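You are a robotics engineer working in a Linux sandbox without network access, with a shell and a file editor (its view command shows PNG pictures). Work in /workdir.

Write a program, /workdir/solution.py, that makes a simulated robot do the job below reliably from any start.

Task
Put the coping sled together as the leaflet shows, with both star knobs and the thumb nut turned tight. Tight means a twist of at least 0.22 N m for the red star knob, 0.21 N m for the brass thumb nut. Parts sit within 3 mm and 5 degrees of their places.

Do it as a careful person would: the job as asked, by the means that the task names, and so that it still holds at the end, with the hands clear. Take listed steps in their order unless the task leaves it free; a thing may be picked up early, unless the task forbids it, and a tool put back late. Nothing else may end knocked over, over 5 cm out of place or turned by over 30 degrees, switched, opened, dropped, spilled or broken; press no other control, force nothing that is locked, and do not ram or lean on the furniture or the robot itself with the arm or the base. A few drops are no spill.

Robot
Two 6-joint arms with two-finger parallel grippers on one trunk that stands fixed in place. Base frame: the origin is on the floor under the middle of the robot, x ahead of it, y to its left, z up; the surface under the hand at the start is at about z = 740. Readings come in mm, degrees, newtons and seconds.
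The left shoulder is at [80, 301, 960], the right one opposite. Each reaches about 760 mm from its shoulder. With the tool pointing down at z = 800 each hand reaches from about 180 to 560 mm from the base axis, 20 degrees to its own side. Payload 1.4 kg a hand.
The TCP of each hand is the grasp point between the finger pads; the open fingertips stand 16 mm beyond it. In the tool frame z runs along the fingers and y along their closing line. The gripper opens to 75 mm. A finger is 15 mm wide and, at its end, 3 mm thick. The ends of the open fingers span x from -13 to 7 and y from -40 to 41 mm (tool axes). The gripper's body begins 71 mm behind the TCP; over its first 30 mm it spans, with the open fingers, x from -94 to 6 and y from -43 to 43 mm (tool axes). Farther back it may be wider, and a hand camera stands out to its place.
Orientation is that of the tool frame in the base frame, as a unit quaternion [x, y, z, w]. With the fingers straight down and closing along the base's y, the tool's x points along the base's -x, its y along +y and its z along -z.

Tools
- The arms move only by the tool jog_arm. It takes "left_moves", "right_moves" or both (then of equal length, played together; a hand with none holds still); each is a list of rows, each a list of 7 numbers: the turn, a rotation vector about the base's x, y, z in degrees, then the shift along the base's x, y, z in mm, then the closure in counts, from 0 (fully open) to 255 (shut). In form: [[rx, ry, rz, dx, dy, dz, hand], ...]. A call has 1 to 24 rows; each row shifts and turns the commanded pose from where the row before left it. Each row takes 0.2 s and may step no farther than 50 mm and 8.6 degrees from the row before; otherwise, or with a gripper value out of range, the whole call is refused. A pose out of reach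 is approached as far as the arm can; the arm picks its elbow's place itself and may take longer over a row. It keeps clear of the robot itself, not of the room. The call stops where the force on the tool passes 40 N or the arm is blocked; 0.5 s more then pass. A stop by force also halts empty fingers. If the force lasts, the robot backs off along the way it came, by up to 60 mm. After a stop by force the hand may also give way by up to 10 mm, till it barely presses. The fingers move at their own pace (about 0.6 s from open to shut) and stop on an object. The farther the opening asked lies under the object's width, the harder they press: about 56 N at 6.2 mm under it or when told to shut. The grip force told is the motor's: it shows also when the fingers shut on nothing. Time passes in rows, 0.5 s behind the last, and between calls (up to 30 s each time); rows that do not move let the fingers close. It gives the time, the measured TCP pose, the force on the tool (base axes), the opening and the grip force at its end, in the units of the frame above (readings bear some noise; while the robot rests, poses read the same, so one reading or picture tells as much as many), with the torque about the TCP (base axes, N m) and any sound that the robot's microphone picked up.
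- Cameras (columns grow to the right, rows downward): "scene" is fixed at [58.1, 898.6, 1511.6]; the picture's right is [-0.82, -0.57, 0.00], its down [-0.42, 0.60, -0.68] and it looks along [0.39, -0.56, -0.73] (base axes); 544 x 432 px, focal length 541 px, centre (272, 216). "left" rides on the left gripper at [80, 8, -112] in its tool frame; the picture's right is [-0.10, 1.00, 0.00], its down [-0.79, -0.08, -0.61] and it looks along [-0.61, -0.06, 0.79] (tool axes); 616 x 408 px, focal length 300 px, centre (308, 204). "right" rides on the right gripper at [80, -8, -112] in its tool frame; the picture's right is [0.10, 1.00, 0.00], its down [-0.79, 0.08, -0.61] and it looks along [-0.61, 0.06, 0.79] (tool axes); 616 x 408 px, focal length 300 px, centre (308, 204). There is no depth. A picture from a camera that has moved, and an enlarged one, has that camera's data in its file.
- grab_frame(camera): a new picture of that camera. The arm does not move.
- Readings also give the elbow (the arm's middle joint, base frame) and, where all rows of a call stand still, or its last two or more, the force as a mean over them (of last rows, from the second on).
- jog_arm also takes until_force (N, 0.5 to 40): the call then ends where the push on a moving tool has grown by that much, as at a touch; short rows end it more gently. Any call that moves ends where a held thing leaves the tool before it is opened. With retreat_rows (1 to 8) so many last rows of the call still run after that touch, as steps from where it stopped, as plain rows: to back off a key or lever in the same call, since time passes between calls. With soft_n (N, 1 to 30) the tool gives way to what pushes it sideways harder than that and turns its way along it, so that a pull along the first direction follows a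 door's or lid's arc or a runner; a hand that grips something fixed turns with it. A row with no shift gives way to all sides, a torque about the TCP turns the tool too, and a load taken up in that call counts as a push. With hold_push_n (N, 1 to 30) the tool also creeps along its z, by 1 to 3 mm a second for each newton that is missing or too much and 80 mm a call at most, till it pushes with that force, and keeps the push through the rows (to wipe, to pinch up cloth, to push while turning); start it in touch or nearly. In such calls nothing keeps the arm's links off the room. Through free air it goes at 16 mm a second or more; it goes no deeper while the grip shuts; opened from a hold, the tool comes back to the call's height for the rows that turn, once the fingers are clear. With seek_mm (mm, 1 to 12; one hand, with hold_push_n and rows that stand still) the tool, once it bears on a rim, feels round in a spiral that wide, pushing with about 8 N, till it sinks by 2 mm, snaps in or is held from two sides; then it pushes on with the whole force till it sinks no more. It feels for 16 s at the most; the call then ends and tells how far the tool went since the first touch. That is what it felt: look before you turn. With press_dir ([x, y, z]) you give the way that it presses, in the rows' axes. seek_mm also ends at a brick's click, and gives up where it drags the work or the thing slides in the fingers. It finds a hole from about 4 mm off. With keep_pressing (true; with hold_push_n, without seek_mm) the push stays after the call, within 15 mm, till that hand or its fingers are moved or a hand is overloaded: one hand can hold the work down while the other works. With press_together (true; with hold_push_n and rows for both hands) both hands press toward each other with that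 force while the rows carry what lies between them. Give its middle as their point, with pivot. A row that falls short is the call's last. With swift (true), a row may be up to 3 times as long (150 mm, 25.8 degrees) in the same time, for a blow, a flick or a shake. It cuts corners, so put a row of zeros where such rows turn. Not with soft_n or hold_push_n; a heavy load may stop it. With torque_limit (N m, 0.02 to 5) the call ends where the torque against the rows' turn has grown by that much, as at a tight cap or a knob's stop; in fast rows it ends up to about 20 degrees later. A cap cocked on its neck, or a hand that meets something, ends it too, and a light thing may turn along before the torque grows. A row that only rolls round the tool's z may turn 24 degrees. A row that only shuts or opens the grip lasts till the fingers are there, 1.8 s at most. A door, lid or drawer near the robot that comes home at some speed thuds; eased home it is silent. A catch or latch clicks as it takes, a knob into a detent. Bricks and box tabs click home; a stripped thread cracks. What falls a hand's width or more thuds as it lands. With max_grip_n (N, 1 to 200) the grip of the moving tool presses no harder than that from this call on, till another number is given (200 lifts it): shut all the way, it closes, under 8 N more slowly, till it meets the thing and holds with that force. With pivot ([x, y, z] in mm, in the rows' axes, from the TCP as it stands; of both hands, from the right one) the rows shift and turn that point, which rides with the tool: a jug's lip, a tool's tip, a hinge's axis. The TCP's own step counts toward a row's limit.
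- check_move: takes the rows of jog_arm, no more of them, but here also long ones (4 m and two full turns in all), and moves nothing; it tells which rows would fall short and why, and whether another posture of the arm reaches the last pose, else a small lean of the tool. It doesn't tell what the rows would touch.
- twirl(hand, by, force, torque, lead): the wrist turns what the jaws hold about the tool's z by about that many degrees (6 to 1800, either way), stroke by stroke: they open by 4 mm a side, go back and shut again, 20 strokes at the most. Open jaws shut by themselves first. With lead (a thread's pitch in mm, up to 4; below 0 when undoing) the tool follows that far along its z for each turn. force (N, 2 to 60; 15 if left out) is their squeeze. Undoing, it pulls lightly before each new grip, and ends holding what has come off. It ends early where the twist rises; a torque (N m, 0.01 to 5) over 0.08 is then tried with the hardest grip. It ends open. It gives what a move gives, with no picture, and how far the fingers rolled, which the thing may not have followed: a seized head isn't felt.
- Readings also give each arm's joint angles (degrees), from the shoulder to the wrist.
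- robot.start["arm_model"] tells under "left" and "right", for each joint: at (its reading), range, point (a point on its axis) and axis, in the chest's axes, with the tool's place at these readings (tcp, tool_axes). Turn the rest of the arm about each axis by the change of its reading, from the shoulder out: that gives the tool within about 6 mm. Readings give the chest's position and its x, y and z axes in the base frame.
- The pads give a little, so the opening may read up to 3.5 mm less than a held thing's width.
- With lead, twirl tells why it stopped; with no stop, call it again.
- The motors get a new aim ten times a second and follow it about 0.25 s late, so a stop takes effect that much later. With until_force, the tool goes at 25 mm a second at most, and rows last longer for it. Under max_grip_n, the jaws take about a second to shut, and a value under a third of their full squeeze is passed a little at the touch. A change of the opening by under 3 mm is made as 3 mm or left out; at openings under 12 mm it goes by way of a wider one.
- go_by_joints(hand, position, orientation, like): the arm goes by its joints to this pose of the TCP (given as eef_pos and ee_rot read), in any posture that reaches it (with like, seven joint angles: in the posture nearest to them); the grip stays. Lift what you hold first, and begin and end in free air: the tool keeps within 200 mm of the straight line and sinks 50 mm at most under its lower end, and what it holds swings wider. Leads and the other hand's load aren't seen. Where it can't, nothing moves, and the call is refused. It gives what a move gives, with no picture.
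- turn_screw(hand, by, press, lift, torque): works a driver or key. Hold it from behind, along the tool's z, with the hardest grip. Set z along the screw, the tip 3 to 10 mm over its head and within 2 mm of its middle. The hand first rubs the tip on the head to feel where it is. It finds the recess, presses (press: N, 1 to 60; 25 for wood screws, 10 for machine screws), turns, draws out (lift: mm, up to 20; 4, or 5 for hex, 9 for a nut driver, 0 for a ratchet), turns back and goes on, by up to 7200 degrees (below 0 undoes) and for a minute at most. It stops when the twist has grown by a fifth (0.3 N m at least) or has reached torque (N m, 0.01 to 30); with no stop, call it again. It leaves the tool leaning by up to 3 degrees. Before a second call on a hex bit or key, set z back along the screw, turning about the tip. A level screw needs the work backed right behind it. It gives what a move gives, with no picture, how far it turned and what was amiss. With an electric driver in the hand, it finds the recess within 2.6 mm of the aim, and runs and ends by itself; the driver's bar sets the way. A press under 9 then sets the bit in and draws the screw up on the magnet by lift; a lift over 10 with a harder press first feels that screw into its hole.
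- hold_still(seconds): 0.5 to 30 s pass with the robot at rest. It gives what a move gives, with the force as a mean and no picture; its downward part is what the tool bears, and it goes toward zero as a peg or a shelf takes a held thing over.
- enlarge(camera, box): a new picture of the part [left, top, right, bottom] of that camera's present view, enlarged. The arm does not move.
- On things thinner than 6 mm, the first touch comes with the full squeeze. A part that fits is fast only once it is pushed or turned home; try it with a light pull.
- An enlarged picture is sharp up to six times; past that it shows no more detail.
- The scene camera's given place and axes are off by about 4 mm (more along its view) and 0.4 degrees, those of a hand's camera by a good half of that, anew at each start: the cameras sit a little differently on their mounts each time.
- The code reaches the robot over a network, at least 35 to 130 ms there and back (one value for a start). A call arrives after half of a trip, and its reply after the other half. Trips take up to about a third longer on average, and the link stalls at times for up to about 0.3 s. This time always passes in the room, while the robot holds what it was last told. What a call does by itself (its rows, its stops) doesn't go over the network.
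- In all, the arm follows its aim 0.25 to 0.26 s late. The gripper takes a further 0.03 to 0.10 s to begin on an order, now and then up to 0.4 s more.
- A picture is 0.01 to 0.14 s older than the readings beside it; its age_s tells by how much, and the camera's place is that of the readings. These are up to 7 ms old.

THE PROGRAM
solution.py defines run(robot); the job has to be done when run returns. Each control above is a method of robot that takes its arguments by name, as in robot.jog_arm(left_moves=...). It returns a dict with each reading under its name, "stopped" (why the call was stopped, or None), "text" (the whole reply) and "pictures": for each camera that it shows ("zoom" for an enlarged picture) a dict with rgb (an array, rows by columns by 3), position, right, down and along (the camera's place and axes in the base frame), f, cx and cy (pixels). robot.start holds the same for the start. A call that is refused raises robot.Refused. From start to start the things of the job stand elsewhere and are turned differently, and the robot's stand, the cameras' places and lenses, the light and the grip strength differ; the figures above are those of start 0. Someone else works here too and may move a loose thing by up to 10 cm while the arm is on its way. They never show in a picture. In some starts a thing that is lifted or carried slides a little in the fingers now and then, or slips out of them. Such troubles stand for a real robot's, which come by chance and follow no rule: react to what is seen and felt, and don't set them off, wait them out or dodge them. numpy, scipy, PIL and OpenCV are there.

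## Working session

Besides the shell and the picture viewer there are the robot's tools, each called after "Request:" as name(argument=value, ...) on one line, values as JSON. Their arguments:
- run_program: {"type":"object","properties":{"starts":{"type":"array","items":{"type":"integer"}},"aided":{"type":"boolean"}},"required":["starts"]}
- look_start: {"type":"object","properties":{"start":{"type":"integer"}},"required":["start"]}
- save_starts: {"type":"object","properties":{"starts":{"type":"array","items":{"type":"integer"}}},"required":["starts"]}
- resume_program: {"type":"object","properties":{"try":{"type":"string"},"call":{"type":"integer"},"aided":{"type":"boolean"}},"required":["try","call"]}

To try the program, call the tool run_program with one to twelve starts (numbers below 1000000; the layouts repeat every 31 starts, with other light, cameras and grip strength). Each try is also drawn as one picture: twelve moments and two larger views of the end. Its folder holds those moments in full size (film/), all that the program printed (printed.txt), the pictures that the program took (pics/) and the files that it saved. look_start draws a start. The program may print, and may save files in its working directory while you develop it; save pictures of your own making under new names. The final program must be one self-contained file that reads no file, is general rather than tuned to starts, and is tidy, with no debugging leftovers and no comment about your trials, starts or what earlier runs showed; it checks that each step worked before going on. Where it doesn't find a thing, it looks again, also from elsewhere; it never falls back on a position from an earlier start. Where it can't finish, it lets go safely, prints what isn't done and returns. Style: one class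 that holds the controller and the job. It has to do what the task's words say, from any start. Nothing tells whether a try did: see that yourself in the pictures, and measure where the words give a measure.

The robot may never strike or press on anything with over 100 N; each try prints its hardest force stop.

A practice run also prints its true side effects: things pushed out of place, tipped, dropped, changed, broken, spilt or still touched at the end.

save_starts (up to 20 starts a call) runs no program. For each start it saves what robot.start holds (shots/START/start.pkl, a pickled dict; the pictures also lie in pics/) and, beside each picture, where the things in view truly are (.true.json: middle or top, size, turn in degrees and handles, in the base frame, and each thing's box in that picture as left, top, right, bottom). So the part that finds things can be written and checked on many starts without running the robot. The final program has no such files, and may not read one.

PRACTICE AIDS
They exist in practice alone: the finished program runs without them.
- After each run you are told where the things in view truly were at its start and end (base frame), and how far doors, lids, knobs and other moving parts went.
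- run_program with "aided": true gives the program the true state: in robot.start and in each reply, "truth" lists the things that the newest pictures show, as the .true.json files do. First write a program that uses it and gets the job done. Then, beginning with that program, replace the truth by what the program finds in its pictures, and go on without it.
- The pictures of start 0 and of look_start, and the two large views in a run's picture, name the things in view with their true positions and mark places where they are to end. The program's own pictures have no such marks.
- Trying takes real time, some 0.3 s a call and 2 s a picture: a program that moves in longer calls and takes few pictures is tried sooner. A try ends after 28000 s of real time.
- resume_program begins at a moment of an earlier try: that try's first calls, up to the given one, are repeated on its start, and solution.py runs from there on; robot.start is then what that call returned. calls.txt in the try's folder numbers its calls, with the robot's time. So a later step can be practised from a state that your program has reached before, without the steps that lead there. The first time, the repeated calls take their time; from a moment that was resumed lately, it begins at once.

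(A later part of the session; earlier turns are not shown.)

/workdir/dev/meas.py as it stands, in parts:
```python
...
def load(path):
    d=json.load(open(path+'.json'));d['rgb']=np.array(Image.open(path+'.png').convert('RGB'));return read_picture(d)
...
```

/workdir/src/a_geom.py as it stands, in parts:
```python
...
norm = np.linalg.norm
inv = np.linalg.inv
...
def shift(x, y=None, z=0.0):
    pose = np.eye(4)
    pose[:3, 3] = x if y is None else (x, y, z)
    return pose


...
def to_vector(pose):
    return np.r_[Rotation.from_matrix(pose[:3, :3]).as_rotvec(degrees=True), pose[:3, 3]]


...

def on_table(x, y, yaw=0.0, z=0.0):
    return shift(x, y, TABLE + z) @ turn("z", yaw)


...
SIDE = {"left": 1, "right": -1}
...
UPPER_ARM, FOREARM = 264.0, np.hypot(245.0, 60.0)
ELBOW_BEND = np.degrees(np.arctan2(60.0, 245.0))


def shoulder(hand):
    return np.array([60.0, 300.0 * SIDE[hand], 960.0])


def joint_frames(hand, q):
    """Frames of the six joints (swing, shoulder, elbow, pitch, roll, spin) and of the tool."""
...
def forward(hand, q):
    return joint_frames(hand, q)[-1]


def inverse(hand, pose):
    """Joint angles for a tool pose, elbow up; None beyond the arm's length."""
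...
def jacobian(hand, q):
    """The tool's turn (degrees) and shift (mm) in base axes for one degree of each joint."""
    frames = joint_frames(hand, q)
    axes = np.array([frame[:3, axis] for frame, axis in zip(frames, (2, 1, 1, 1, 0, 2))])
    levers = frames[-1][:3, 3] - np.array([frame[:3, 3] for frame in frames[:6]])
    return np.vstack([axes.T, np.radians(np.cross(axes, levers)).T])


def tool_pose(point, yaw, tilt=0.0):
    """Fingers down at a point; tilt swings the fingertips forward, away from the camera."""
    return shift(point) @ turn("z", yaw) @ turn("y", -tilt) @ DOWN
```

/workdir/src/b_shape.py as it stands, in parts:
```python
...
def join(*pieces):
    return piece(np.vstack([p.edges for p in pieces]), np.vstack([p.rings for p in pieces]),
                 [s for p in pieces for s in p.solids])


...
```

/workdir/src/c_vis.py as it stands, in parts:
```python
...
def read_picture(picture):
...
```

```bash
cd /workdir/dev; python3 - <<'E'
import pickle
L=pickle.load(open('/workdir/runs/006_start3/log.pkl','rb'))
e=L[0];print({k:type(v) for k,v in e.items()})
for k,v in e.items():
    if isinstance(v,dict): print(k,{a:b for a,b in v.items() if a not in('rgb','text','truth') and 'right_' not in a})
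E
sed -i "/if run.endswith('3')/d" lag.py; python3 lag.py
```

```text
{'green sled base': <class 'dict'>, 'cherry fence block': <class 'dict'>, 'black spacer': <class 'dict'>, 'thick steel washer': <class 'dict'>, 'blue clamp bar': <class 'dict'>, 'walnut grip': <class 'dict'>, 'orange chip guard': <class 'dict'>, 'red star knob': <class 'dict'>, 'brass thumb nut': <class 'dict'>, 'peg board': <class 'dict'>, 'leaflet': <class 'dict'>}
green sled base {'name': 'green sled base', 'centre': [453.0, 33.0, 787.0], 'size': [250.0, 150.0, 94.0], 'yaw': 83.0, 'tilt': 0, 'foot_top_z': [740.0, 834.0]}
cherry fence block {'name': 'cherry fence block', 'centre': [305.0, 315.0, 749.0], 'size': [26.0, 108.0, 18.0], 'yaw': 104.0, 'tilt': 0, 'foot_top_z': [740.0, 758.0]}
black spacer {'name': 'black spacer', 'centre': [298.0, 159.0, 747.0], 'size': [20.0, 19.0, 14.0], 'yaw': 102.0, 'tilt': 0, 'foot_top_z': [740.0, 754.0]}
thick steel washer {'name': 'thick steel washer', 'centre': [402.0, -250.0, 759.0], 'size': [28.0, 27.0, 5.0], 'yaw': -96.0, 'tilt': 0, 'foot_top_z': [757.0, 762.0]}
blue clamp bar {'name': 'blue clamp bar', 'centre': [362.0, 458.0, 745.0], 'size': [132.0, 30.0, 10.0], 'yaw': -165.0, 'tilt': 0, 'foot_top_z': [740.0, 750.0]}
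walnut grip {'name': 'walnut grip', 'centre': [358.0, -370.0, 775.0], 'size': [36.0, 34.0, 70.0], 'yaw': 169.0, 'tilt': 0, 'foot_top_z': [740.0, 810.0]}
orange chip guard {'name': 'orange chip guard', 'centre': [622.0, 314.0, 761.0], 'size': [170.0, 25.0, 42.0], 'yaw': 13.0, 'tilt': 0, 'foot_top_z': [740.0, 782.0]}
red star knob {'name': 'red star knob', 'centre': [482.0, -185.0, 752.0], 'size': [39.0, 37.0, 24.0], 'yaw': 24.0, 'tilt': 0, 'foot_top_z': [740.0, 764.0]}
brass thumb nut {'name': 'brass thumb nut', 'centre': [323.0, -264.0, 748.0], 'size': [29.0, 29.0, 16.0], 'yaw': 122.0, 'tilt': 0, 'foot_top_z': [740.0, 755.0]}
peg board {'name': 'peg board', 'centre': [406.0, -220.0, 751.0], 'size': [110.0, 44.0, 23.0], 'yaw': -96.0, 'tilt': 0, 'foot_top_z': [740.0, 763.0]}
leaflet {'name': 'leaflet', 'centre': [657.0, 2.0, 873.0], 'size': [420.0, 193.0, 265.0], 'yaw': -91.0, 'tilt': 0, 'foot_top_z': [740.0, 1005.0]}Traceback (most recent call last):
  File "/workdir/dev/lag.py", line 6, in <module>
    E=[e for e in L if e['h']==h]
                       ~^^^^^
KeyError: 'h'
```

```bash
cd /workdir/dev; python3 - <<'E'
import pickle
L=pickle.load(open('/workdir/runs/006_start3/log.pkl','rb'))
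print(type(L),len(L));e=L[1][0];print({k:type(v) for k,v in e.items()})
for k,v in e.items():
    if isinstance(v,dict): print(k,{a:b for a,b in v.items() if a not in('rgb','text','truth') and 'right_' not in a})
E
sed -i "s/log.pkl','rb'))/log.pkl','rb'))[1]/" lag.py; python3 lag.py
```

```text
<class 'tuple'> 2
{'h': <class 'str'>, 'cq': <class 'numpy.ndarray'>, 'q0': <class 'numpy.ndarray'>, 'r': <class 'dict'>, 'pic': <class 'dict'>}
r {'stopped': None, 'clock': 7.4, 'left_eef_pos': [474.2, 70.9, 897.2], 'left_ee_rot': [0.868, 0.488, -0.08, 0.052], 'left_contact_force': [-10.6, 5.9, -2.3], 'left_mean force': [-11.1, 5.19, -2.43], 'left_torque': [0.06, -0.09, 0.03], 'left_width': 75.0, 'left_gripper_force': 0.1, 'left_joint angles': [30.3, 48.6, 0.0, 53.3, 77.5, 79.0, -90.9], 'left_elbow': [247.9, 190.1, 1135.1], "left joints allow a turn about the tool's z of": [20.0, -30.0], 'chest position': [-0.1, -0.1, 960.1], 'chest axes': [[1.0, 0.0, 0.0], [0.0, 1.0, 0.0], [0.0, 0.0, 1.0]]}
pic {'position': array([531.4, 152.6, 992.7]), 'right': array([ 0.8012, -0.5974,  0.0331]), 'down': array([-0.415, -0.515,  0.75 ]), 'along': array([-0.4311, -0.6147, -0.6605]), 'f': 299.8, 'cx': 308.0, 'cy': 204.0, 'age_s': 0.129}
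006_start3 left
   0 15 [-0.36  0.39] rms 0.29 g 0.0..0.0
   1 19 [-0.45  1.57  0.03  0.16] rms 0.16 g 4.0..10.7
   2 19 [-0.02  0.9   0.27  0.01] rms 0.24 g 4.3..4.9
   3 20 [-0.13  0.87] rms 0.25 g -0.1..0.5
   4 8 [0.12 1.03] rms 0.06 g -0.1..0.1
   5 19 [0.72 0.74] rms 0.44 g -0.0..0.0
006_start3 right
   0 17 [-0.05  0.43] rms 0.11 g 0.0..0.0
   1 18 [-0.34  1.78 -0.14 -0.07] rms 0.21 g 7.8..10.8
   2 17 [ 0.12  0.97  1.15 -0.87] rms 0.31 g 4.4..4.9
   3 17 [-0.04  0.97] rms 0.24 g -0.1..0.4
   4 4 [0.05 0.96] rms 0.02 g -0.0..0.0
   5 21 [-0.09  0.86] rms 0.15 g -0.0..0.0
006_start12 left
   0 19 [-0.01  0.49] rms 0.11 g 0.0..0.0
   1 20 [-0.01  1.84 -0.22 -0.02] rms 0.17 g 4.9..10.4
   2 21 [-0.13  0.96  0.07 -0.05] rms 0.29 g 4.3..4.9
   3 17 [-0.13  1.11] rms 0.23 g -0.1..0.4
   4 8 [0.08 1.31] rms 0.10 g -0.2..0.1
   5 21 [-0.01  0.74] rms 0.15 g -0.0..0.0
006_start12 right
   0 16 [-0.01  0.38] rms 0.09 g 0.0..0.0
   1 19 [-0.32  1.75 -0.15  0.01] rms 0.41 g 7.1..11.5
   2 21 [-0.09  0.66 -0.57  1.89] rms 0.64 g 4.4..4.9
   3 19 [0.06 1.1 ] rms 0.39 g 0.0..0.6
   4 16 [0.11 1.05] rms 0.10 g -0.3..0.2
   5 21 [0.04 0.91] rms 0.15 g -0.0..0.0
```

```bash
cd /workdir; python3 - <<'E'
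s=open('src/a_geom.py').read()
s=s.replace('''def on_table(''','''def gap(a, b):
    """The turn and the shift, in base axes, that take pose a to pose b."""
    return np.r_[to_vector(b @ inv(a))[:3], b[:3, 3] - a[:3, 3]]


def on_table(''')
open('src/a_geom.py','w').write(s)
E
cat > src/m_motion.py <<'E'


class SledBuilder:
    """The controller of both arms and the job that they do."""

    def __init__(self, robot):
        self.robot = robot
        self.arms = {}
        for i, hand in enumerate(SIDE):
            mount = inv(tool_reading(robot.start, hand)) @ read_picture(robot.start["pictures"][hand]).pose
            self.arms[hand] = Record(
                name=hand, told_mount=mount, mount=mount, wood=None, closure=0, held=None, parked=False,
                way=np.zeros(6), friction=np.c_[np.zeros(6), FRICTION],
                doubt=np.tile(np.eye(2) * 0.09, (6, 1, 1)), errors=slice(3 + 14 * i, 17 + 14 * i))
        self.state = np.r_[np.zeros(3), ERROR_MEAN, ERROR_MEAN]
        self.covariance = np.diag(np.r_[60, 60, 10, ERROR_SPREAD, ERROR_SPREAD] ** 2)
        self.base, self.leaflet, self.parts, self.fixtures = None, None, [], []
        self.read(robot.start)

    # ------------------------------------------------------------ readings

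    def read(self, reply):
        for hand, arm in self.arms.items():
            j, s = reply[hand + "_joint angles"], SIDE[hand]
            arm.q = refine(hand, [-s * j[0], j[1], j[3], j[4], s * (j[5] - 90), s * j[6]], tool_reading(reply, hand))
            arm.width = reply[hand + "_width"]
            arm.force = np.array(reply[hand + "_contact_force"])
        return reply

    def correction(self, arm, q, way, state=None):
        """What the links' true angles have beyond the motors' readings: offset, play and sag."""
        errors = (self.state if state is None else state)[arm.errors]
        load = weight_on_joints(q)
        return errors[:6] - errors[6:12] * way + np.array([0, errors[12] * load[0], 0, errors[13] * load[1], 0, 0])

    def angles(self, arm):
        return arm.q + self.correction(arm, arm.q, arm.way)

    def tool(self, arm):
        return forward(arm.name, self.angles(arm))

    def solve(self, arm, pose):
        """True joint angles for a tool pose, or None where the motors cannot get there."""
        angles = inverse(arm.name, pose)
        return angles if angles is not None and self.room_in_joints(arm, angles) > 0 else None

    def room_in_joints(self, arm, angles):
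        q = angles - self.state[arm.errors][:6]
        return np.minimum(q - JOINT_LOW, JOINT_HIGH - q).min()

    # ------------------------------------------------------------ motion

    def take_over(self, arm):
        """Makes the robot's commanded pose a known one: the pose that is read."""
        pose, q, s = forward(arm.name, arm.q), arm.q, SIDE[arm.name]
        arm.command = q.copy()
        self.read(self.robot.go_by_joints(
            hand=arm.name, position=pose[:3, 3].tolist(),
            orientation=Rotation.from_matrix(pose[:3, :3]).as_quat().tolist(),
            like=[float(a) for a in (-s * q[0], q[1], 0, q[2], q[3], 90 + s * q[4], s * q[5])]))

    def play(self, arm, commands, hold=0, **options):
        """Sends joint commands as rows; tells whether they all ran."""
        rows, scale = [], 3 if options.get("swift") else 1
        for command in commands:
            start = arm.command
            step = gap(forward(arm.name, start), forward(arm.name, command))
            count = int(max(norm(step[:3]) / 8.2, norm(step[3:]) / 47) / scale) + 1
            poses = [forward(arm.name, q) for q in np.linspace(start, command, count + 1)]
            rows += [[*map(float, gap(a, b)), arm.closure] for a, b in zip(poses, poses[1:])]
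            arm.command = command
        rows += [[0.0] * 6 + [arm.closure]] * hold
        for i in range(0, len(rows), 24):
            if self.read(self.robot.jog_arm(**{arm.name + "_moves": rows[i:i + 24]}, **options))["stopped"]:
                self.take_over(arm)
                return False
        return True

    def drive(self, arm, path, pace=1.0, hold=1, free=True, **options):
        """Follows true joint angles, each motor led by as much as its friction takes."""
        before, here = arm.q, self.angles(arm)
        commands, command, travel = [], arm.command, np.zeros(6)
        for angles in timed(arm.name, [here, *path], pace):
            moving = np.abs(angles - here) > 0.04
            way = np.where(moving, np.sign(angles - here), arm.way)
            travel = np.where(way == arm.way, travel, 0) + np.abs(angles - here) * moving
            arm.way, here = way, np.where(moving, angles, here)
            led = here - self.correction(arm, here, way) + arm.friction[:, 0] + arm.friction[:, 1] * way
            command = np.where(moving, led, command).clip(JOINT_LOW - LEAD_ROOM, JOINT_HIGH + LEAD_ROOM)
            commands.append(command)
        done = self.play(arm, commands, hold, **options)
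        self.age_calibration(arm, np.abs(arm.q - before))
        if done and free:
            self.learn_friction(arm, np.abs(arm.q - before), travel)
        return done

    def learn_friction(self, arm, moved, travel):
        """Updates each joint's bias and friction from how far it rests behind its command."""
        for j in np.flatnonzero(travel > 0):
            doubt = arm.doubt[j] + np.eye(2) * (0.04 ** 2 + min(moved[j] * 0.01, 0.15) ** 2)
            h = np.array([1, arm.way[j]])
            gain = doubt @ h / (h @ doubt @ h + 0.06 ** 2)
            arm.friction[j] += gain * np.clip(arm.command[j] - arm.q[j] - h @ arm.friction[j], -0.7, 0.7)
            arm.friction[j] = arm.friction[j].clip((-1.5, 0.15), (1.5, 3.0))
            arm.doubt[j] = doubt - np.outer(gain, h @ doubt)

    def age_calibration(self, arm, moved):
        offsets = np.arange(6) + arm.errors.start
        self.covariance[offsets, offsets] += np.minimum(0.02 + 0.003 * moved, 0.08) ** 2

    def fingers(self, arm, opening, force=200):
        """Opens to that many mm, or shuts with at most that force."""
        arm.closure = int(np.clip(255 * (1 - opening / 75), 0, 255))
        self.play(arm, [], hold=1 if opening else 2, max_grip_n=force)
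E
cat >> src/a_geom.py <<'E'


def tool_reading(reply, hand):
    pose = shift(reply[hand + "_eef_pos"])
    pose[:3, :3] = Rotation.from_quat(reply[hand + "_ee_rot"]).as_matrix()
    return pose


def refine(hand, q, pose, doubt=0.04):
    """Joint angles that agree best with both the rounded joint readings and the pose reading."""
    rates = jacobian(hand, q) / 0.05
    return q + np.linalg.solve(rates.T @ rates + np.eye(6) / doubt ** 2, rates.T @ gap(forward(hand, q), pose) / 0.05)


def weight_on_joints(q):
    """How the arm's weight on the shoulder and on the wrist's pitch differs from the usual."""
    return np.sin(np.radians(q[1])) - 0.7, np.sin(np.radians(q[1] + q[2] + q[3])) - 0.26


def timed(hand, path, pace):
    """Joint angles for each row along a path, with a gentle start and end."""
    path = np.vstack([np.linspace(a, b, int(np.abs(b - a).max() / 8) + 1, endpoint=False)
                      for a, b in zip(path, path[1:])] + [path[-1]])
    poses = [forward(hand, q) for q in path]
    steps = np.array([gap(a, b) for a, b in zip(poses, poses[1:])])
    rows = np.r_[0, np.cumsum(np.maximum(norm(steps[:, :3], axis=1) / 7.5, norm(steps[:, 3:], axis=1) / 42) + 1e-6)]
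    count = int(rows[-1] / pace + min(2.5, 1 + 3 * rows[-1] / pace))
    speed = np.minimum(1, np.minimum(np.arange(count) + 1, count - np.arange(count) - 0.4) / 2.0)
    times = np.cumsum(speed) / speed.sum() * rows[-1]
    return np.array([np.interp(times, rows, joint) for joint in path.T]).T
E
python3 - <<'E'
s=open('/workdir/src/a_geom.py').read()
s=s.replace('''ELBOW_BEND = np.degrees(np.arctan2(60.0, 245.0))
''','''ELBOW_BEND = np.degrees(np.arctan2(60.0, 245.0))
JOINT_LOW = np.array([-110.0, -20, 22, -85, -80, -115])
JOINT_HIGH = np.array([110.0, 112, 160, 85, 80, 115])
LEAD_ROOM = 2.5
FRICTION = np.array([0.42, 1.75, 0.95, 1.05, 1.05, 0.85])
ERROR_MEAN = np.array([0, 0, 0, 0, 0, 0, 0.2, 0, 0, 0, 0.15, 0.1, 0, 0])
ERROR_SPREAD = np.array([1.5, 1.5, 1.5, 3, 3, 3, 0.1, 0.05, 0.05, 0.15, 0.15, 0.15, 0.5, 0.5])
''')
open('/workdir/src/a_geom.py','w').write(s)
E
cat > dev/build.py <<'E'
import sys,glob
parts=[open(f).read() for f in sorted(glob.glob('/workdir/src/[a-z]_*.py'))]
s=''.join(parts)
open('/workdir/dev/core.py','w').write(s)
for f in sys.argv[1:]: s+='\n\n'+open(f).read()
open('/workdir/solution.py','w').write(s)
E
cat > dev/t10.py <<'E'
import pickle
np.set_printoptions(precision=2,suppress=True,linewidth=200)
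def run(robot):
    S=SledBuilder(robot);log=[]
    T={}
    def note(r):
        for t in r.get('truth') or []: T[(t['name'],tuple(t['centre']))]=t
    note(robot.start)
    def shot(arm,tag,box=None):
        r=robot.grab_frame(camera=arm.name) if box is None else robot.enlarge(camera=arm.name,box=box)
        note(r);log.append(dict(tag=tag,h=arm.name,q=arm.q.copy(),way=arm.way.copy(),c=arm.command.copy(),width=arm.width,pic=r['pictures'][arm.name if box is None else 'zoom']))
    def go(arm,pose,**k):
        q=S.solve(arm,pose)
        if q is None: print('no ik');return False
        ok=S.drive(arm,[q],**k)
        print(arm.name[0],int(ok),S.angles(arm)-q,arm.force,'%.1f'%norm(gap(S.tool(arm),pose)[3:]));return True
    for arm in S.arms.values(): S.take_over(arm)
    B=[t for t in T.values() if t['name']=='green sled base'][0];B=np.array(B['centre'])
    for arm in S.arms.values():
        s=SIDE[arm.name];sh=shoulder(arm.name)
        for sw,r,z,yaw,tilt in ((30,300,990,30,0),(25,420,940,10,5),(-10,300,990,-10,0),(-15,430,930,-40,10),(-45,380,960,-20,0),(-40,420,940,-75,0)):
            p=np.array([sh[0]+r*np.cos(np.radians(sw)),sh[1]+s*r*np.sin(np.radians(sw)),z])
            if go(arm,tool_pose(p,s*yaw,tilt)): shot(arm,'survey')
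        shot(arm,'fingers',[180,100,436,270])
        go(arm,tool_pose([sh[0]+200,sh[1]+s*170,980],s*40))
    pickle.dump((list(T.values()),log,{h:a.told_mount for h,a in S.arms.items()}),open('log.pkl','wb'))
    for a in S.arms.values(): print(a.friction.T)
E
python3 dev/build.py dev/t10.py; cd dev; python3 - <<'E'
from core import *
import time
q=np.array([10,40,70,60,10,30.]);P=forward('left',q);print(inverse('left',P))
J=jacobian('left',q);print(abs(np.array([gap(P,forward('left',q+d*1e-3))*1e3 for d in np.eye(6)]).T-J).max())
t=time.time();[forward('left',q) for i in range(100)];print((time.time()-t)*10,'ms');t=time.time();[inverse('left',P) for i in range(100)];print((time.time()-t)*10,'ms')
print(timed('left',[q,q+[30,0,0,0,0,0]],1)[:,0],timed('left',[q,q+[.3,0,0,0,0,0]],1)[:,0],timed('left',[q,q+[3,0,0,0,0,0]],1)[:,0])
E
```

```text
[10. 40. 70. 60. 10. 30.]
6.653696308633883e-05
0.04752635955810547 ms
0.026352405548095703 ms
[12.27272727 16.81818182 21.36363636 25.90909091 30.45454545 35.
 38.63636364 40.        ] [10.3] [10.9375 12.4375 13.    ]
```

Request:
run_program(starts=[1,9], aided=true)

```text
start 1: the program ran to its end; ended at 39 s after 30 calls; force stops 0; side effects: none; picture: runs/010_start1/film.png
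truly, at the start (base frame, mm): green sled base middle [431.0, 152.0, 787.0], turned -33.0 degrees; cherry fence block middle [297.0, 389.0, 749.0], turned -10.0 degrees; black spacer middle [407.0, -238.0, 747.0], turned 31.0 degrees; thick steel washer middle [370.0, -51.0, 759.0], turned -93.0 degrees; cherry fence block middle [393.0, 434.0, 749.0], turned 74.0 degrees; black spacer middle [537.0, -14.0, 747.0], turned -97.0 degrees; thick steel washer middle [367.0, -111.0, 759.0], turned -93.0 degrees; blue clamp bar middle [396.0, 547.0, 745.0], turned -45.0 degrees; walnut grip middle [297.0, -210.0, 775.0], turned 72.0 degrees; orange chip guard middle [500.0, 433.0, 761.0], turned 102.0 degrees; red star knob middle [615.0, -147.0, 752.0], turned 31.0 degrees; red star knob middle [304.0, -106.0, 752.0], turned 74.0 degrees; brass thumb nut middle [521.0, -94.0, 748.0], turned -39.0 degrees; peg board middle [368.0, -81.0, 751.0], turned -93.0 degrees; leaflet middle [694.0, 184.0, 873.0], turned -90.0 degrees
truly, at the end (base frame, mm): green sled base middle [431.0, 152.0, 787.0], turned -33.0 degrees; cherry fence block middle [297.0, 389.0, 749.0], turned -10.0 degrees; black spacer middle [407.0, -238.0, 747.0], turned 31.0 degrees; thick steel washer middle [370.0, -51.0, 759.0], turned -93.0 degrees; cherry fence block middle [393.0, 434.0, 749.0], turned 74.0 degrees; black spacer middle [537.0, -14.0, 747.0], turned -97.0 degrees; thick steel washer middle [367.0, -111.0, 759.0], turned -93.0 degrees; blue clamp bar middle [396.0, 547.0, 745.0], turned -45.0 degrees; walnut grip middle [297.0, -210.0, 775.0], turned 72.0 degrees; orange chip guard middle [500.0, 433.0, 761.0], turned 102.0 degrees; red star knob middle [304.0, -106.0, 752.0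], turned 74.0 degrees; brass thumb nut middle [521.0, -94.0, 748.0], turned -39.0 degrees; red rosette middle [215.0, -760.0, 753.0], turned -180.0 degrees; notched maple strip middle [145.0, -780.0, 749.0], turned -90.0 degrees; notched maple strip middle [100.0, -780.0, 749.0], turned -90.0 degrees; notched maple strip middle [55.0, -780.0, 749.0], turned -89.0 degrees
l 1 [-0.02  0.39  0.67 -0.35  0.36  0.09] [-5.8 -4.1 -4.1] 4.8
l 1 [-0.03 -0.04 -0.52  0.14 -0.33  0.05] [-9.9 -3.8 -3.9] 3.0
l 1 [ 0.31 -0.43  0.2   0.37 -0.27 -0.26] [8.5 0.3 2.1] 3.2
l 1 [-0.34 -0.22  0.27  0.08 -0.06  0.05] [-9.3  3.5 -1.6] 3.1
l 1 [  6.5    0.96   0.88  -4.2   -1.37 -13.19] [-0.4 -0.2 -3. ] 52.5
l 1 [  6.85   0.76  -0.47  -1.53  -1.14 -10.98] [-9.3  6.6 -3.4] 55.4
l 1 [  0.4   10.45 -11.15  -1.82  -0.05  -2.67] [7.2 4.9 3.2] 58.4
r 1 [-0.1  -0.86  1.73 -0.25 -0.16  0.29] [-2.4  2.2 -3.2] 6.7
r 1 [ 0.1  -0.03  0.7  -0.26 -0.09 -0.38] [-9.9  2.7 -2.8] 3.2
r 1 [-0.07  0.28 -0.03  0.04  0.07 -0.13] [8.1 0.8 1.8] 1.2
r 1 [-0.13  0.15 -0.39  0.4   0.14  0.32] [-9.7 -3.1 -2.4] 1.0
r 1 [ 0.27  0.34 -1.77  0.05 -0.06  0.15] [6.4 6.3 1.2] 7.9
r 1 [-0.25 -0.05  0.46 -0.09  0.03 -0.21] [-7.  -7.2 -3.6] 2.6
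r 1 [ 0.03 -0.39 -0.04 -0.11 -0.05  0.  ] [ 6.  -4.2  2. ] 1.8
[[-0.74 -0.83  0.02  0.84  0.62  1.05]
 [ 0.78  1.82  1.42  1.45  1.3   1.41]]
[[ 0.02  0.2  -0.42  0.09  0.01 -0.04]
 [ 0.38  1.47  0.75  1.15  1.08  0.84]]

start 9: the program ran to its end; ended at 37 s after 30 calls; force stops 0; side effects: none; picture: runs/010_start9/film.png
truly, at the start (base frame, mm): green sled base middle [552.0, 105.0, 787.0], turned -84.0 degrees; cherry fence block middle [540.0, 328.0, 749.0], turned 59.0 degrees; black spacer middle [483.0, -260.0, 747.0], turned -96.0 degrees; thick steel washer middle [503.0, -92.0, 759.0], turned -55.0 degrees; cherry fence block middle [432.0, -5.0, 749.0], turned 179.0 degrees; black spacer middle [397.0, -130.0, 747.0], turned -47.0 degrees; thick steel washer middle [538.0, -141.0, 759.0], turned -55.0 degrees; blue clamp bar middle [503.0, 498.0, 745.0], turned 58.0 degrees; walnut grip middle [777.0, -162.0, 775.0], turned -140.0 degrees; orange chip guard middle [412.0, 213.0, 761.0], turned -107.0 degrees; red star knob middle [371.0, -42.0, 752.0], turned -79.0 degrees; red star knob middle [713.0, -235.0, 752.0], turned 77.0 degrees; brass thumb nut middle [427.0, -234.0, 748.0], turned -132.0 degrees
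truly, at the end (base frame, mm): green sled base middle [552.0, 105.0, 787.0], turned -84.0 degrees; cherry fence block middle [540.0, 328.0, 749.0], turned 59.0 degrees; black spacer middle [483.0, -260.0, 747.0], turned -96.0 degrees; thick steel washer middle [503.0, -92.0, 759.0], turned -55.0 degrees; cherry fence block middle [432.0, -5.0, 749.0], turned 179.0 degrees; black spacer middle [397.0, -130.0, 747.0], turned -47.0 degrees; thick steel washer middle [538.0, -141.0, 759.0], turned -55.0 degrees; blue clamp bar middle [503.0, 498.0, 745.0], turned 58.0 degrees; walnut grip middle [777.0, -162.0, 775.0], turned -140.0 degrees; orange chip guard middle [412.0, 213.0, 761.0], turned -107.0 degrees; red star knob middle [371.0, -42.0, 752.0], turned -79.0 degrees; red star knob middle [713.0, -235.0, 752.0], turned 77.0 degrees; brass thumb nut middle [427.0, -234.0, 748.0], turned -132.0 degrees
l 1 [-0.03  0.78  0.02  0.01 -0.15 -0.09] [-7.4 -3.1 -3.7] 4.0
l 1 [-0.04 -0.22 -0.42  0.51  0.3   0.2 ] [-10.7  -4.9  -3.2] 3.5
l 1 [ 0.2   0.15 -0.55  0.39  0.06  0.01] [ 7.9 -1.   3. ] 2.1
l 1 [ 0.32 -0.77  1.83 -1.08 -0.28 -0.91] [-8.   3.2 -2.2] 4.2
l 1 [-1.02  0.01 -0.39 -0.08  0.07  0.24] [ 0.9 -0.2 -3.9] 7.0
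l 1 [ 0.03  0.12  0.33 -0.28  0.13  0.55] [-9.7  7.5 -4.1] 2.2
l 1 [ 0.26 -0.48  0.57  0.52  0.23 -0.35] [5.8 4.1 2.7] 5.2
r 1 [ 0.04  0.84 -0.04  0.07  0.34  0.25] [-6.8  3.4 -3.6] 4.1
r 1 [ 0.25  0.18 -0.56  0.45 -0.18 -0.46] [-11.4   5.   -2.8] 2.0
r 1 [-0.14 -0.25  0.6  -0.39 -0.28 -0.41] [8.3 0.1 2.9] 2.0
r 1 [ 0.11 -0.33  0.7  -0.3  -0.02  0.28] [-7.5 -1.7 -1.7] 1.7
r 1 [ 0.11  0.61 -0.64  0.34  0.31  0.23] [ 0.7 -0.1 -4.4] 2.1
r 1 [-0.26 -0.1   0.42 -0.24 -0.32  0.05] [-9.7 -9.8 -4.7] 3.0
r 1 [ 0.07 -1.33 -0.21  0.16 -0.15 -0.19] [ 5.9 -4.3  3.2] 6.5
[[ 0.01  0.2  -0.16 -0.19 -0.07  0.07]
 [ 0.15  1.64  1.11  1.19  1.    0.96]]
[[-0.11 -0.06 -0.22 -0.12  0.07  0.12]
 [ 0.38  1.36  0.78  1.24  0.89  0.86]]
```

```bash
cd /workdir; cat > dev/t11.py <<'E'
import pickle,re
np.set_printoptions(precision=2,suppress=True,linewidth=200)
class Spy:
    def __init__(s,r): s.r=r;s.start=r.start;s.Refused=r.Refused;s.last=None
    def __getattr__(s,n):
        f=getattr(s.r,n)
        def g(**k):
            s.last=f(**k);s.k=k;return s.last
        return g
def run(robot):
    robot=Spy(robot);S=SledBuilder(robot)
    def say():
        t=robot.last['text'];print('   ',' / '.join(l for l in t.split('\n') if not re.match(r'(left_|right_|chest|clock|truth|left joints|right joints)',l))[:500],robot.last['clock'])
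    def go(arm,pose,**k):
        q=S.solve(arm,pose)
        if q is None: print('no ik');return False
        ok=S.drive(arm,[q],**k)
        print(arm.name[0],int(ok),q,S.angles(arm)-q,arm.command-arm.q,len(robot.k[arm.name+'_moves']));say()
        q0=arm.q;S.read(robot.hold_still(seconds=1));print('    creep',arm.q-q0)
    for arm in S.arms.values(): q0=arm.q;S.take_over(arm);print(arm.q-q0);say()
    for arm in list(S.arms.values())[:1]:
        s=SIDE[arm.name];sh=shoulder(arm.name)
        for sw,r,z,yaw,tilt in ((30,300,990,30,0),(25,420,940,10,5),(-10,300,990,-10,0),(-15,430,930,-40,10),(-45,380,960,-20,0),(-40,420,940,-75,0)):
            p=np.array([sh[0]+r*np.cos(np.radians(sw)),sh[1]+s*r*np.sin(np.radians(sw)),z])
            go(arm,tool_pose(p,s*yaw,tilt))
        q0=arm.q;S.take_over(arm);print(arm.q-q0);say()
        go(arm,tool_pose([450,480,850],20,15))
        for e in (40,30,25,22.5,40):
            go(arm,forward('left',[30,112-e/2-12,e,180-(100+e/2)-40,0,0]));print(arm.force,S.tool(arm)[:3,3])
E
python3 dev/build.py dev/t11.py
```

```text
(no output)
```

Request:
run_program(starts=[1])

```text
start 1: the program crashed; ended at 33 s after 19 calls; force stops 1, the hardest at 40 N; side effects: none; picture: runs/011_start1/film.png
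truly, at the start (base frame, mm): green sled base middle [431.0, 152.0, 787.0], turned -33.0 degrees; cherry fence block middle [297.0, 389.0, 749.0], turned -10.0 degrees; black spacer middle [407.0, -238.0, 747.0], turned 31.0 degrees; thick steel washer middle [370.0, -51.0, 759.0], turned -93.0 degrees; cherry fence block middle [393.0, 434.0, 749.0], turned 74.0 degrees; black spacer middle [537.0, -14.0, 747.0], turned -97.0 degrees; thick steel washer middle [367.0, -111.0, 759.0], turned -93.0 degrees; blue clamp bar middle [396.0, 547.0, 745.0], turned -45.0 degrees; walnut grip middle [297.0, -210.0, 775.0], turned 72.0 degrees; orange chip guard middle [500.0, 433.0, 761.0], turned 102.0 degrees; red star knob middle [615.0, -147.0, 752.0], turned 31.0 degrees; red star knob middle [304.0, -106.0, 752.0], turned 74.0 degrees; brass thumb nut middle [521.0, -94.0, 748.0], turned -39.0 degrees; peg board middle [368.0, -81.0, 751.0], turned -93.0 degrees; leaflet middle [694.0, 184.0, 873.0], turned -90.0 degrees
truly, at the end (base frame, mm): green sled base middle [431.0, 152.0, 787.0], turned -33.0 degrees; cherry fence block middle [297.0, 389.0, 749.0], turned -10.0 degrees; black spacer middle [407.0, -238.0, 747.0], turned 31.0 degrees; thick steel washer middle [370.0, -51.0, 759.0], turned -93.0 degrees; cherry fence block middle [393.0, 434.0, 749.0], turned 74.0 degrees; black spacer middle [537.0, -14.0, 747.0], turned -97.0 degrees; thick steel washer middle [367.0, -111.0, 759.0], turned -93.0 degrees; blue clamp bar middle [396.0, 547.0, 745.0], turned -45.0 degrees; walnut grip middle [297.0, -210.0, 775.0], turned 72.0 degrees; orange chip guard middle [500.0, 433.0, 761.0], turned 102.0 degrees; red star knob middle [615.0, -147.0, 752.0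], turned 31.0 degrees; red star knob middle [304.0, -106.0, 752.0], turned 74.0 degrees; brass thumb nut middle [521.0, -94.0, 748.0], turned -39.0 degrees; peg board middle [368.0, -81.0, 751.0], turned -93.0 degrees; leaflet middle [694.0, 184.0, 873.0], turned -90.0 degrees
[ 0.03  0.   -0.   -0.01 -0.03 -0.02]
     0.8
[0. 0. 0. 0. 0. 0.]
     1.6
l 1 [30.   15.89 84.14 79.97 -0.   -0.  ] [-0.02  0.39  0.67 -0.35  0.36  0.09] [ 0.44  1.36 -1.62  1.4   0.69 -0.94] 9
     4.0
    creep [ 0.01  0.01 -0.03  0.05  0.   -0.  ]
l 1 [ 24.03  40.33  58.43  76.39  -1.21 -13.98] [ 0.05 -0.14 -0.43  0.   -0.43 -0.14] [-0.47  1.51 -1.19 -1.05 -0.62 -0.8 ] 6
     7.3
    creep [-0.01  0.02 -0.01 -0.03 -0.01 -0.05]
l 1 [-10.    15.89  84.14  79.97  -0.    -0.  ] [ 0.16 -0.46  0.21  0.42 -0.24 -0.4 ] [-0.63 -1.29  0.74  0.97  0.93  1.25] 9
     11.3
    creep [-0.   -0.01  0.03  0.   -0.    0.  ]
l 1 [-15.79  37.08  65.8   67.98  -4.08 -23.88] [-0.23 -0.1   0.09  0.32  0.32  0.32] [-0.39  1.6  -1.3  -1.37 -0.95 -1.13] 7
     14.9
    creep [-0.05  0.01 -0.05  0.01  0.05 -0.09]
l 1 [-42.46  34.37  64.29  81.33   0.    22.46] [  6.65   0.76   0.8   -4.23  -1.34 -13.15] [-7.09 -2.05 -2.1   5.28  2.22 14.39] 8
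    left hand out of reach, approached as far as the arm can: row 5 (row 5: the arm would meet the other arm; short by 14.0 mm and 1.0 degrees) 18.1
    creep [-0.1  -0.05 -0.12  0.46  0.49  1.28]
l 1 [-43.17  45.03  51.05  83.92  -0.   -31.83] [  6.89   1.    -1.01  -1.2   -0.92 -10.99] [-7.98  0.59 -0.75  2.9   2.32  9.88] 11
     22.5
    creep [-0.01  0.09 -0.13  0.16 -0.   -0.18]
[ 0.07 -0.12  0.14 -0.24 -0.01  0.1 ]
     24.9
l 1 [24.78 35.04 87.84 42.17 -1.24 -4.62] [ 0.13  0.35 -0.67  0.41  0.09  1.  ] [ 0.31 -2.3   1.41 -1.76 -0.95  0.92] 16
     28.6
    creep [ 0.01 -0.05  0.06 -0.09 -0.01 -0.  ]
Traceback (most recent call last):
  File "solution.py", line 465, in run
    go(arm,forward('left',[30,112-e/2-12,e,180-(100+e/2)-40,0,0]));print(arm.force,S.tool(arm)[:3,3])
    ~~^^^^^^^^^^^^^^^^^^^^^^^^^^^^^^^^^^^^^^^^^^^^^^^^^^^^^^^^^^^^
  File "solution.py", line 454, in go
    print(arm.name[0],int(ok),q,S.angles(arm)-q,arm.command-arm.q,len(robot.k[arm.name+'_moves']));say()
                                                                      ~~~~~~~^^^^^^^^^^^^^^^^^^^
KeyError: 'left_moves'
```

```bash
cd /workdir; python3 - <<'E'
s=open('src/m_motion.py').read()
s=s.replace('''            if self.read(self.robot.jog_arm(**{arm.name + "_moves": rows[i:i + 24]}, **options))["stopped"]:
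''','''            reply = self.read(self.robot.jog_arm(**{arm.name + "_moves": rows[i:i + 24]}, **options))
            if reply["stopped"] or "out of reach" in reply["text"]:
''')
open('src/m_motion.py','w').write(s)
E
cat > dev/spy.py <<'E'
import pickle,re
np.set_printoptions(precision=2,suppress=True,linewidth=200)
class Spy:
    def __init__(s,r): s.r=r;s.start=r.start;s.Refused=r.Refused;s.last=None;s.n=0;s.T={};s.clock=0;s.note(r.start)
    def note(s,r):
        for t in r.get('truth') or []: s.T[(t['name'],tuple(t['centre']))]=t
    def __getattr__(s,n):
        f=getattr(s.r,n)
        def g(**k):
            s.last=f(**k);s.n+=1;s.note(s.last);s.clock=s.last.get('clock',s.clock)
            if n not in('grab_frame','enlarge'):
                t=' / '.join(l for l in s.last['text'].split('\n') if l.strip() and not re.match(r'(left_|right_|chest|clock|truth|left joints|right joints)',l))
                if t: print('   #%d %s: %s'%(s.n,n,t[:300]))
            return s.last
        return g
E
cat > dev/t12.py <<'E'
def run(robot):
    robot=Spy(robot);S=SledBuilder(robot);log=[];fine=[]
    def shot(arm,tag,box=None):
        r=robot.grab_frame(camera=arm.name) if box is None else robot.enlarge(camera=arm.name,box=box)
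        log.append(dict(tag=tag,h=arm.name,q=arm.q.copy(),way=arm.way.copy(),c=arm.command.copy(),width=arm.width,pic=r['pictures'][arm.name if box is None else 'zoom']))
    def go(arm,pose,**k):
        q=S.solve(arm,pose)
        if q is None: print('no ik');return False
        q0,w0=arm.q,arm.way;S.drive(arm,[q],**k);fine.append((arm.name,q0,w0,arm.q,arm.way,arm.command,q-S.angles(arm)));return True
    for arm in S.arms.values(): S.take_over(arm)
    def park(arm): s=SIDE[arm.name];go(arm,tool_pose([250,s*480,980],s*40))
    park(S.arms['right']);rng=np.random.default_rng(0)
    for arm in S.arms.values():
        s=SIDE[arm.name];sh=shoulder(arm.name)
        for sw,r,z,yaw,tilt in ((30,300,990,30,0),(25,420,940,10,5),(-10,300,990,-10,0),(-15,430,930,-40,10),(-45,380,960,-20,0),(-40,420,940,-75,0)):
            p=np.array([sh[0]+r*np.cos(np.radians(sw)),sh[1]+s*r*np.sin(np.radians(sw)),z])
            if go(arm,tool_pose(p,s*yaw,tilt)): shot(arm,'survey')
        shot(arm,'fingers',[180,100,436,270])
        if FINE:
          for k in range(5):
            p=np.array([rng.uniform(400,500),s*rng.uniform(100,250),920]);yaw=rng.uniform(-70,70)-s*20;out=[]
            for dz in (0,-20,-30,-35,-38,-41,-46):
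                P=tool_pose(p+[0,0,dz],yaw,15);go(arm,P,hold=2);g=gap(S.tool(arm),P);out.append('%.1f/%.1f/%.1f'%(norm(g[3:5]),g[5],norm(g[:3])))
            print(' '.join(out))
        park(arm)
    pickle.dump((list(robot.T.values()),log,{h:a.told_mount for h,a in S.arms.items()},fine),open('log.pkl','wb'))
FINE=1
E
python3 dev/build.py dev/spy.py dev/t12.py
```

```text
(no output)
```

Request:
run_program(starts=[1,9], aided=true)

```text
start 1: the program ran to its end; ended at 147 s after 101 calls; force stops 0; side effects: none; picture: runs/012_start1/film.png
truly, at the start (base frame, mm): green sled base middle [431.0, 152.0, 787.0], turned -33.0 degrees; cherry fence block middle [297.0, 389.0, 749.0], turned -10.0 degrees; black spacer middle [407.0, -238.0, 747.0], turned 31.0 degrees; thick steel washer middle [370.0, -51.0, 759.0], turned -93.0 degrees; cherry fence block middle [393.0, 434.0, 749.0], turned 74.0 degrees; black spacer middle [537.0, -14.0, 747.0], turned -97.0 degrees; thick steel washer middle [367.0, -111.0, 759.0], turned -93.0 degrees; blue clamp bar middle [396.0, 547.0, 745.0], turned -45.0 degrees; walnut grip middle [297.0, -210.0, 775.0], turned 72.0 degrees; orange chip guard middle [500.0, 433.0, 761.0], turned 102.0 degrees; red star knob middle [615.0, -147.0, 752.0], turned 31.0 degrees; red star knob middle [304.0, -106.0, 752.0], turned 74.0 degrees; brass thumb nut middle [521.0, -94.0, 748.0], turned -39.0 degrees; peg board middle [368.0, -81.0, 751.0], turned -93.0 degrees; leaflet middle [694.0, 184.0, 873.0], turned -90.0 degrees
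truly, at the end (base frame, mm): green sled base middle [431.0, 152.0, 787.0], turned -33.0 degrees; cherry fence block middle [297.0, 389.0, 749.0], turned -10.0 degrees; black spacer middle [407.0, -238.0, 747.0], turned 31.0 degrees; thick steel washer middle [370.0, -51.0, 759.0], turned -93.0 degrees; cherry fence block middle [393.0, 434.0, 749.0], turned 74.0 degrees; black spacer middle [537.0, -14.0, 747.0], turned -97.0 degrees; thick steel washer middle [367.0, -111.0, 759.0], turned -93.0 degrees; blue clamp bar middle [396.0, 547.0, 745.0], turned -45.0 degrees; walnut grip middle [297.0, -210.0, 775.0], turned 72.0 degrees; orange chip guard middle [500.0, 433.0, 761.0], turned 102.0 degrees; red star knob middle [615.0, -147.0, 752.0], turned 31.0 degrees; red star knob middle [304.0, -106.0, 752.0], turned 74.0 degrees; red rosette middle [215.0, -760.0, 753.0], turned -180.0 degrees; notched maple strip middle [145.0, -780.0, 749.0], turned -90.0 degrees; notched maple strip middle [100.0, -780.0, 749.0], turned -90.0 degrees; notched maple strip middle [55.0, -780.0, 749.0], turned -89.0 degrees
2.3/3.7/0.8 0.7/-3.4/0.4 1.1/-0.3/0.2 0.2/0.1/0.2 0.6/0.2/0.2 0.5/0.5/0.2 0.3/0.4/0.1
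1.6/-2.0/0.3 1.6/1.8/0.5 1.3/0.4/0.5 0.8/0.4/0.1 0.1/-0.1/0.1 0.7/-0.9/0.2 0.2/0.4/0.1
1.0/-0.5/0.5 0.4/1.1/0.3 1.1/1.3/0.2 0.8/-1.7/0.2 0.5/-0.6/0.4 1.1/-0.7/0.2 2.3/0.7/0.3
0.8/-0.7/0.1 2.1/-3.0/0.5 0.7/0.5/0.2 0.4/-1.8/0.5 0.8/-1.2/0.4 0.9/0.6/0.3 0.3/-0.9/0.1
3.4/1.7/0.6 1.4/1.5/0.4 1.8/1.0/0.1 2.6/1.8/0.4 2.0/1.7/0.4 0.8/-1.7/0.3 0.4/-1.0/0.1
1.9/3.0/0.7 1.6/3.5/0.8 0.6/-0.4/0.4 0.4/0.7/0.3 0.5/-0.6/0.2 1.0/0.3/0.3 0.8/0.8/0.3
1.1/-1.3/0.2 1.8/-1.9/0.4 1.5/1.5/0.3 0.7/-0.2/0.3 0.6/-1.0/0.3 1.0/0.5/0.5 0.9/1.7/0.1
0.4/-1.6/0.2 1.1/-0.3/0.1 0.9/0.5/0.2 0.9/-1.4/0.2 0.2/-0.5/0.1 0.8/0.7/0.4 0.5/-0.1/0.3
1.8/-0.5/0.1 0.5/-0.1/0.2 0.4/0.5/0.3 0.3/-1.0/0.3 0.9/0.2/0.3 1.7/-1.8/0.2 1.0/0.2/0.1
1.2/0.2/0.4 0.9/2.3/0.3 0.5/-1.3/0.2 0.8/-0.7/0.4 0.3/-0.9/0.5 1.8/1.8/0.6 1.5/0.7/0.2

start 9: the program ran to its end; ended at 144 s after 101 calls; force stops 0; side effects: none; picture: runs/012_start9/film.png
truly, at the start (base frame, mm): green sled base middle [552.0, 105.0, 787.0], turned -84.0 degrees; cherry fence block middle [540.0, 328.0, 749.0], turned 59.0 degrees; black spacer middle [483.0, -260.0, 747.0], turned -96.0 degrees; thick steel washer middle [503.0, -92.0, 759.0], turned -55.0 degrees; cherry fence block middle [432.0, -5.0, 749.0], turned 179.0 degrees; black spacer middle [397.0, -130.0, 747.0], turned -47.0 degrees; thick steel washer middle [538.0, -141.0, 759.0], turned -55.0 degrees; blue clamp bar middle [503.0, 498.0, 745.0], turned 58.0 degrees; walnut grip middle [777.0, -162.0, 775.0], turned -140.0 degrees; orange chip guard middle [412.0, 213.0, 761.0], turned -107.0 degrees; red star knob middle [371.0, -42.0, 752.0], turned -79.0 degrees; red star knob middle [713.0, -235.0, 752.0], turned 77.0 degrees; brass thumb nut middle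 [427.0, -234.0, 748.0], turned -132.0 degrees
truly, at the end (base frame, mm): green sled base middle [552.0, 105.0, 787.0], turned -84.0 degrees; cherry fence block middle [540.0, 328.0, 749.0], turned 59.0 degrees; black spacer middle [483.0, -260.0, 747.0], turned -96.0 degrees; thick steel washer middle [503.0, -92.0, 759.0], turned -55.0 degrees; cherry fence block middle [432.0, -5.0, 749.0], turned 179.0 degrees; black spacer middle [397.0, -130.0, 747.0], turned -47.0 degrees; thick steel washer middle [538.0, -141.0, 759.0], turned -55.0 degrees; blue clamp bar middle [503.0, 498.0, 745.0], turned 58.0 degrees; walnut grip middle [777.0, -162.0, 775.0], turned -140.0 degrees; orange chip guard middle [412.0, 213.0, 761.0], turned -107.0 degrees; red star knob middle [371.0, -42.0, 752.0], turned -79.0 degrees; red star knob middle [713.0, -235.0, 752.0], turned 77.0 degrees; brass thumb nut middle [427.0, -234.0, 748.0], turned -132.0 degrees; red rosette middle [315.0, -860.0, 753.0], turned 180.0 degrees
5.0/4.6/0.5 1.1/1.0/0.4 1.9/2.8/0.3 1.4/-0.2/0.5 1.7/2.1/0.6 2.1/-0.3/0.2 4.3/1.3/0.6
2.8/-2.7/0.8 3.5/4.1/0.9 1.2/-1.1/0.2 0.8/-0.4/0.1 0.8/-0.4/0.0 1.1/-0.2/0.1 4.0/0.9/0.7
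2.1/-1.4/0.5 3.1/2.0/0.5 0.9/0.6/0.2 1.1/-0.3/0.1 1.2/-0.2/0.2 1.9/-0.5/0.1 1.2/-1.2/0.2
0.5/-0.9/0.3 1.2/2.1/0.4 0.8/-1.6/0.2 1.3/-1.0/0.2 1.2/-0.6/0.2 1.0/-1.1/0.4 0.7/2.0/0.4
0.6/-6.0/0.6 1.9/2.8/0.4 1.8/2.2/0.4 1.0/-0.3/0.1 1.2/0.0/0.1 0.5/-0.2/0.1 0.2/-0.1/0.1
5.2/2.4/0.7 1.6/2.3/0.8 1.5/-1.2/0.3 1.9/0.4/0.2 1.7/-0.8/0.4 1.8/-0.8/0.4 0.5/1.2/0.3
3.2/3.0/0.7 0.5/-1.2/0.4 0.5/-0.1/0.2 0.5/-0.3/0.2 1.2/0.4/0.2 1.4/1.0/0.2 1.0/-0.8/0.2
1.9/-1.0/0.4 1.2/0.8/0.3 2.1/-0.3/0.3 0.3/-1.0/0.2 0.5/0.3/0.4 0.1/-0.1/0.2 0.3/1.5/0.1
0.7/-2.4/0.3 0.2/1.3/0.3 0.7/0.8/0.2 0.7/-0.2/0.5 1.9/-0.0/0.3 1.5/0.7/0.3 1.7/2.2/0.4
2.6/-3.6/0.6 0.6/-2.5/0.3 1.4/-1.5/0.2 1.7/2.8/0.3 0.9/-0.2/0.2 0.6/0.1/0.3 0.9/0.2/0.3
```

```bash
cd /workdir; python3 - <<'E'
import pickle,numpy as np
np.set_printoptions(precision=2,suppress=True,linewidth=200)
f=pickle.load(open('runs/012_start1/log.pkl','rb'))[3]
for h,q0,w0,q,w,c,e in f[7:28]: print(q-q0,c-q,e)
E
```

```text
[ 21.94  -9.57  20.52 -17.21 -13.43 -29.98] [ 0.09 -1.81  0.51 -1.17 -0.8  -0.7 ] [ 0.01 -0.38 -0.2  -0.28  0.03  0.14]
[-0.03 -0.24  3.37 -4.27 -0.03  0.69] [ 0.12 -1.57  0.88 -1.49 -0.76  0.83] [ 0.03  0.25  0.36 -0.33  0.07 -0.35]
[ 0.02  0.73  1.8  -2.31  0.23 -0.71] [ 0.1   1.27  1.1  -1.52  0.94 -0.55] [ 0.01 -0.16  0.32 -0.11  0.14  0.16]
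[-0.04  0.1   1.07 -1.04  0.28  0.5 ] [ 0.14  1.16  1.07 -1.58  0.78  0.71] [ 0.06 -0.07  0.09 -0.1  -0.15 -0.13]
[-0.06 -0.04  0.79 -0.99 -0.3  -0.17] [ 0.21  1.39  0.82 -1.26 -0.95 -0.76] [ 0.12  0.1  -0.22  0.28 -0.15 -0.16]
[ 0.03  0.04  0.7  -0.72  0.01 -0.01] [ 0.27  1.55  0.47 -0.98 -1.07 -0.86] [ 0.1   0.2  -0.44  0.4  -0.15 -0.15]
[ 0.07  0.26  0.71 -0.98 -0.13 -0.08] [ 0.25  1.64  0.26 -0.77 -1.03 -0.87] [ 0.03  0.17 -0.39  0.37 -0.02 -0.07]
[  8.39 -21.17  19.93  -1.49  25.24 111.9 ] [ 0.45 -1.74  0.8  -1.07  0.73  0.66] [ 0.2   0.05  0.39 -0.19 -0.1  -0.08]
[ 0.1   1.35  3.77 -4.31 -0.44 -0.23] [ 0.48  1.28  0.75 -1.25 -0.97 -0.88] [ 0.1  -0.29 -0.02 -0.25  0.03 -0.05]
[ 0.02  0.68  1.15 -2.06 -0.26 -0.12] [ 0.54  0.96  1.14 -1.55 -0.72 -0.81] [ 0.08 -0.34  0.38 -0.36  0.29  0.06]
[ 0.01  0.01  1.2  -1.55  0.48  0.25] [ 0.58  0.95  0.91 -1.31  0.85  0.68] [ 0.07 -0.01 -0.08  0.11  0.11  0.01]
[ 0.09  0.13  0.44 -0.67  0.1  -0.  ] [ 0.53  1.16  0.86 -1.23  0.84  0.68] [-0.02  0.08 -0.09  0.12  0.01  0.01]
[ 0.01  0.19  0.28 -0.59 -0.02 -0.05] [ 0.52  1.24  0.95 -1.21  0.86  0.73] [-0.03  0.11  0.06  0.06  0.04  0.06]
[ 0.    0.51  0.83 -1.14  0.04  0.11] [ 0.52  1.18  0.85 -1.11  0.82  0.63] [-0.03 -0.02 -0.07  0.12 -0.   -0.05]
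[  0.2    8.83 -23.16   8.67 -12.05 -50.78] [ 0.47  1.29 -1.19  1.39 -1.08 -1.16] [-0.04  0.11 -0.08  0.3  -0.11 -0.32]
[ 0.03  0.98  3.47 -3.94 -0.33 -0.48] [ 0.45  1.15  0.84 -1.17 -0.85 -0.97] [-0.07 -0.13 -0.04 -0.01  0.23  0.17]
[-0.4   0.38  1.8  -2.18  0.48  0.16] [-0.48  1.16  0.59 -1.08  0.88  0.85] [-0.07 -0.03 -0.25  0.09  0.05  0.2 ]
[-0.07  0.26  0.08 -0.59 -0.    0.03] [-0.49  1.15  1.11 -1.46  0.93  1.01] [-0.   -0.02  0.43 -0.35  0.05  0.17]
[-0.04  0.04  0.91 -0.92  0.1   0.6 ] [-0.44  1.28  0.91 -1.37  0.86  0.52] [ 0.04  0.11 -0.03 -0.05 -0.05 -0.43]
[-0.09  0.31  0.22 -0.65 -0.3  -0.69] [-0.36  1.21  1.1  -1.36 -0.98 -0.97] [ 0.12 -0.02  0.18 -0.01 -0.05  0.07]
[ 0.49  0.09  1.35 -1.03 -0.23  0.28] [ 0.53  1.42  0.57 -1.36 -0.79  0.68] [ 0.03  0.2  -0.46 -0.    0.18 -0.01]
```

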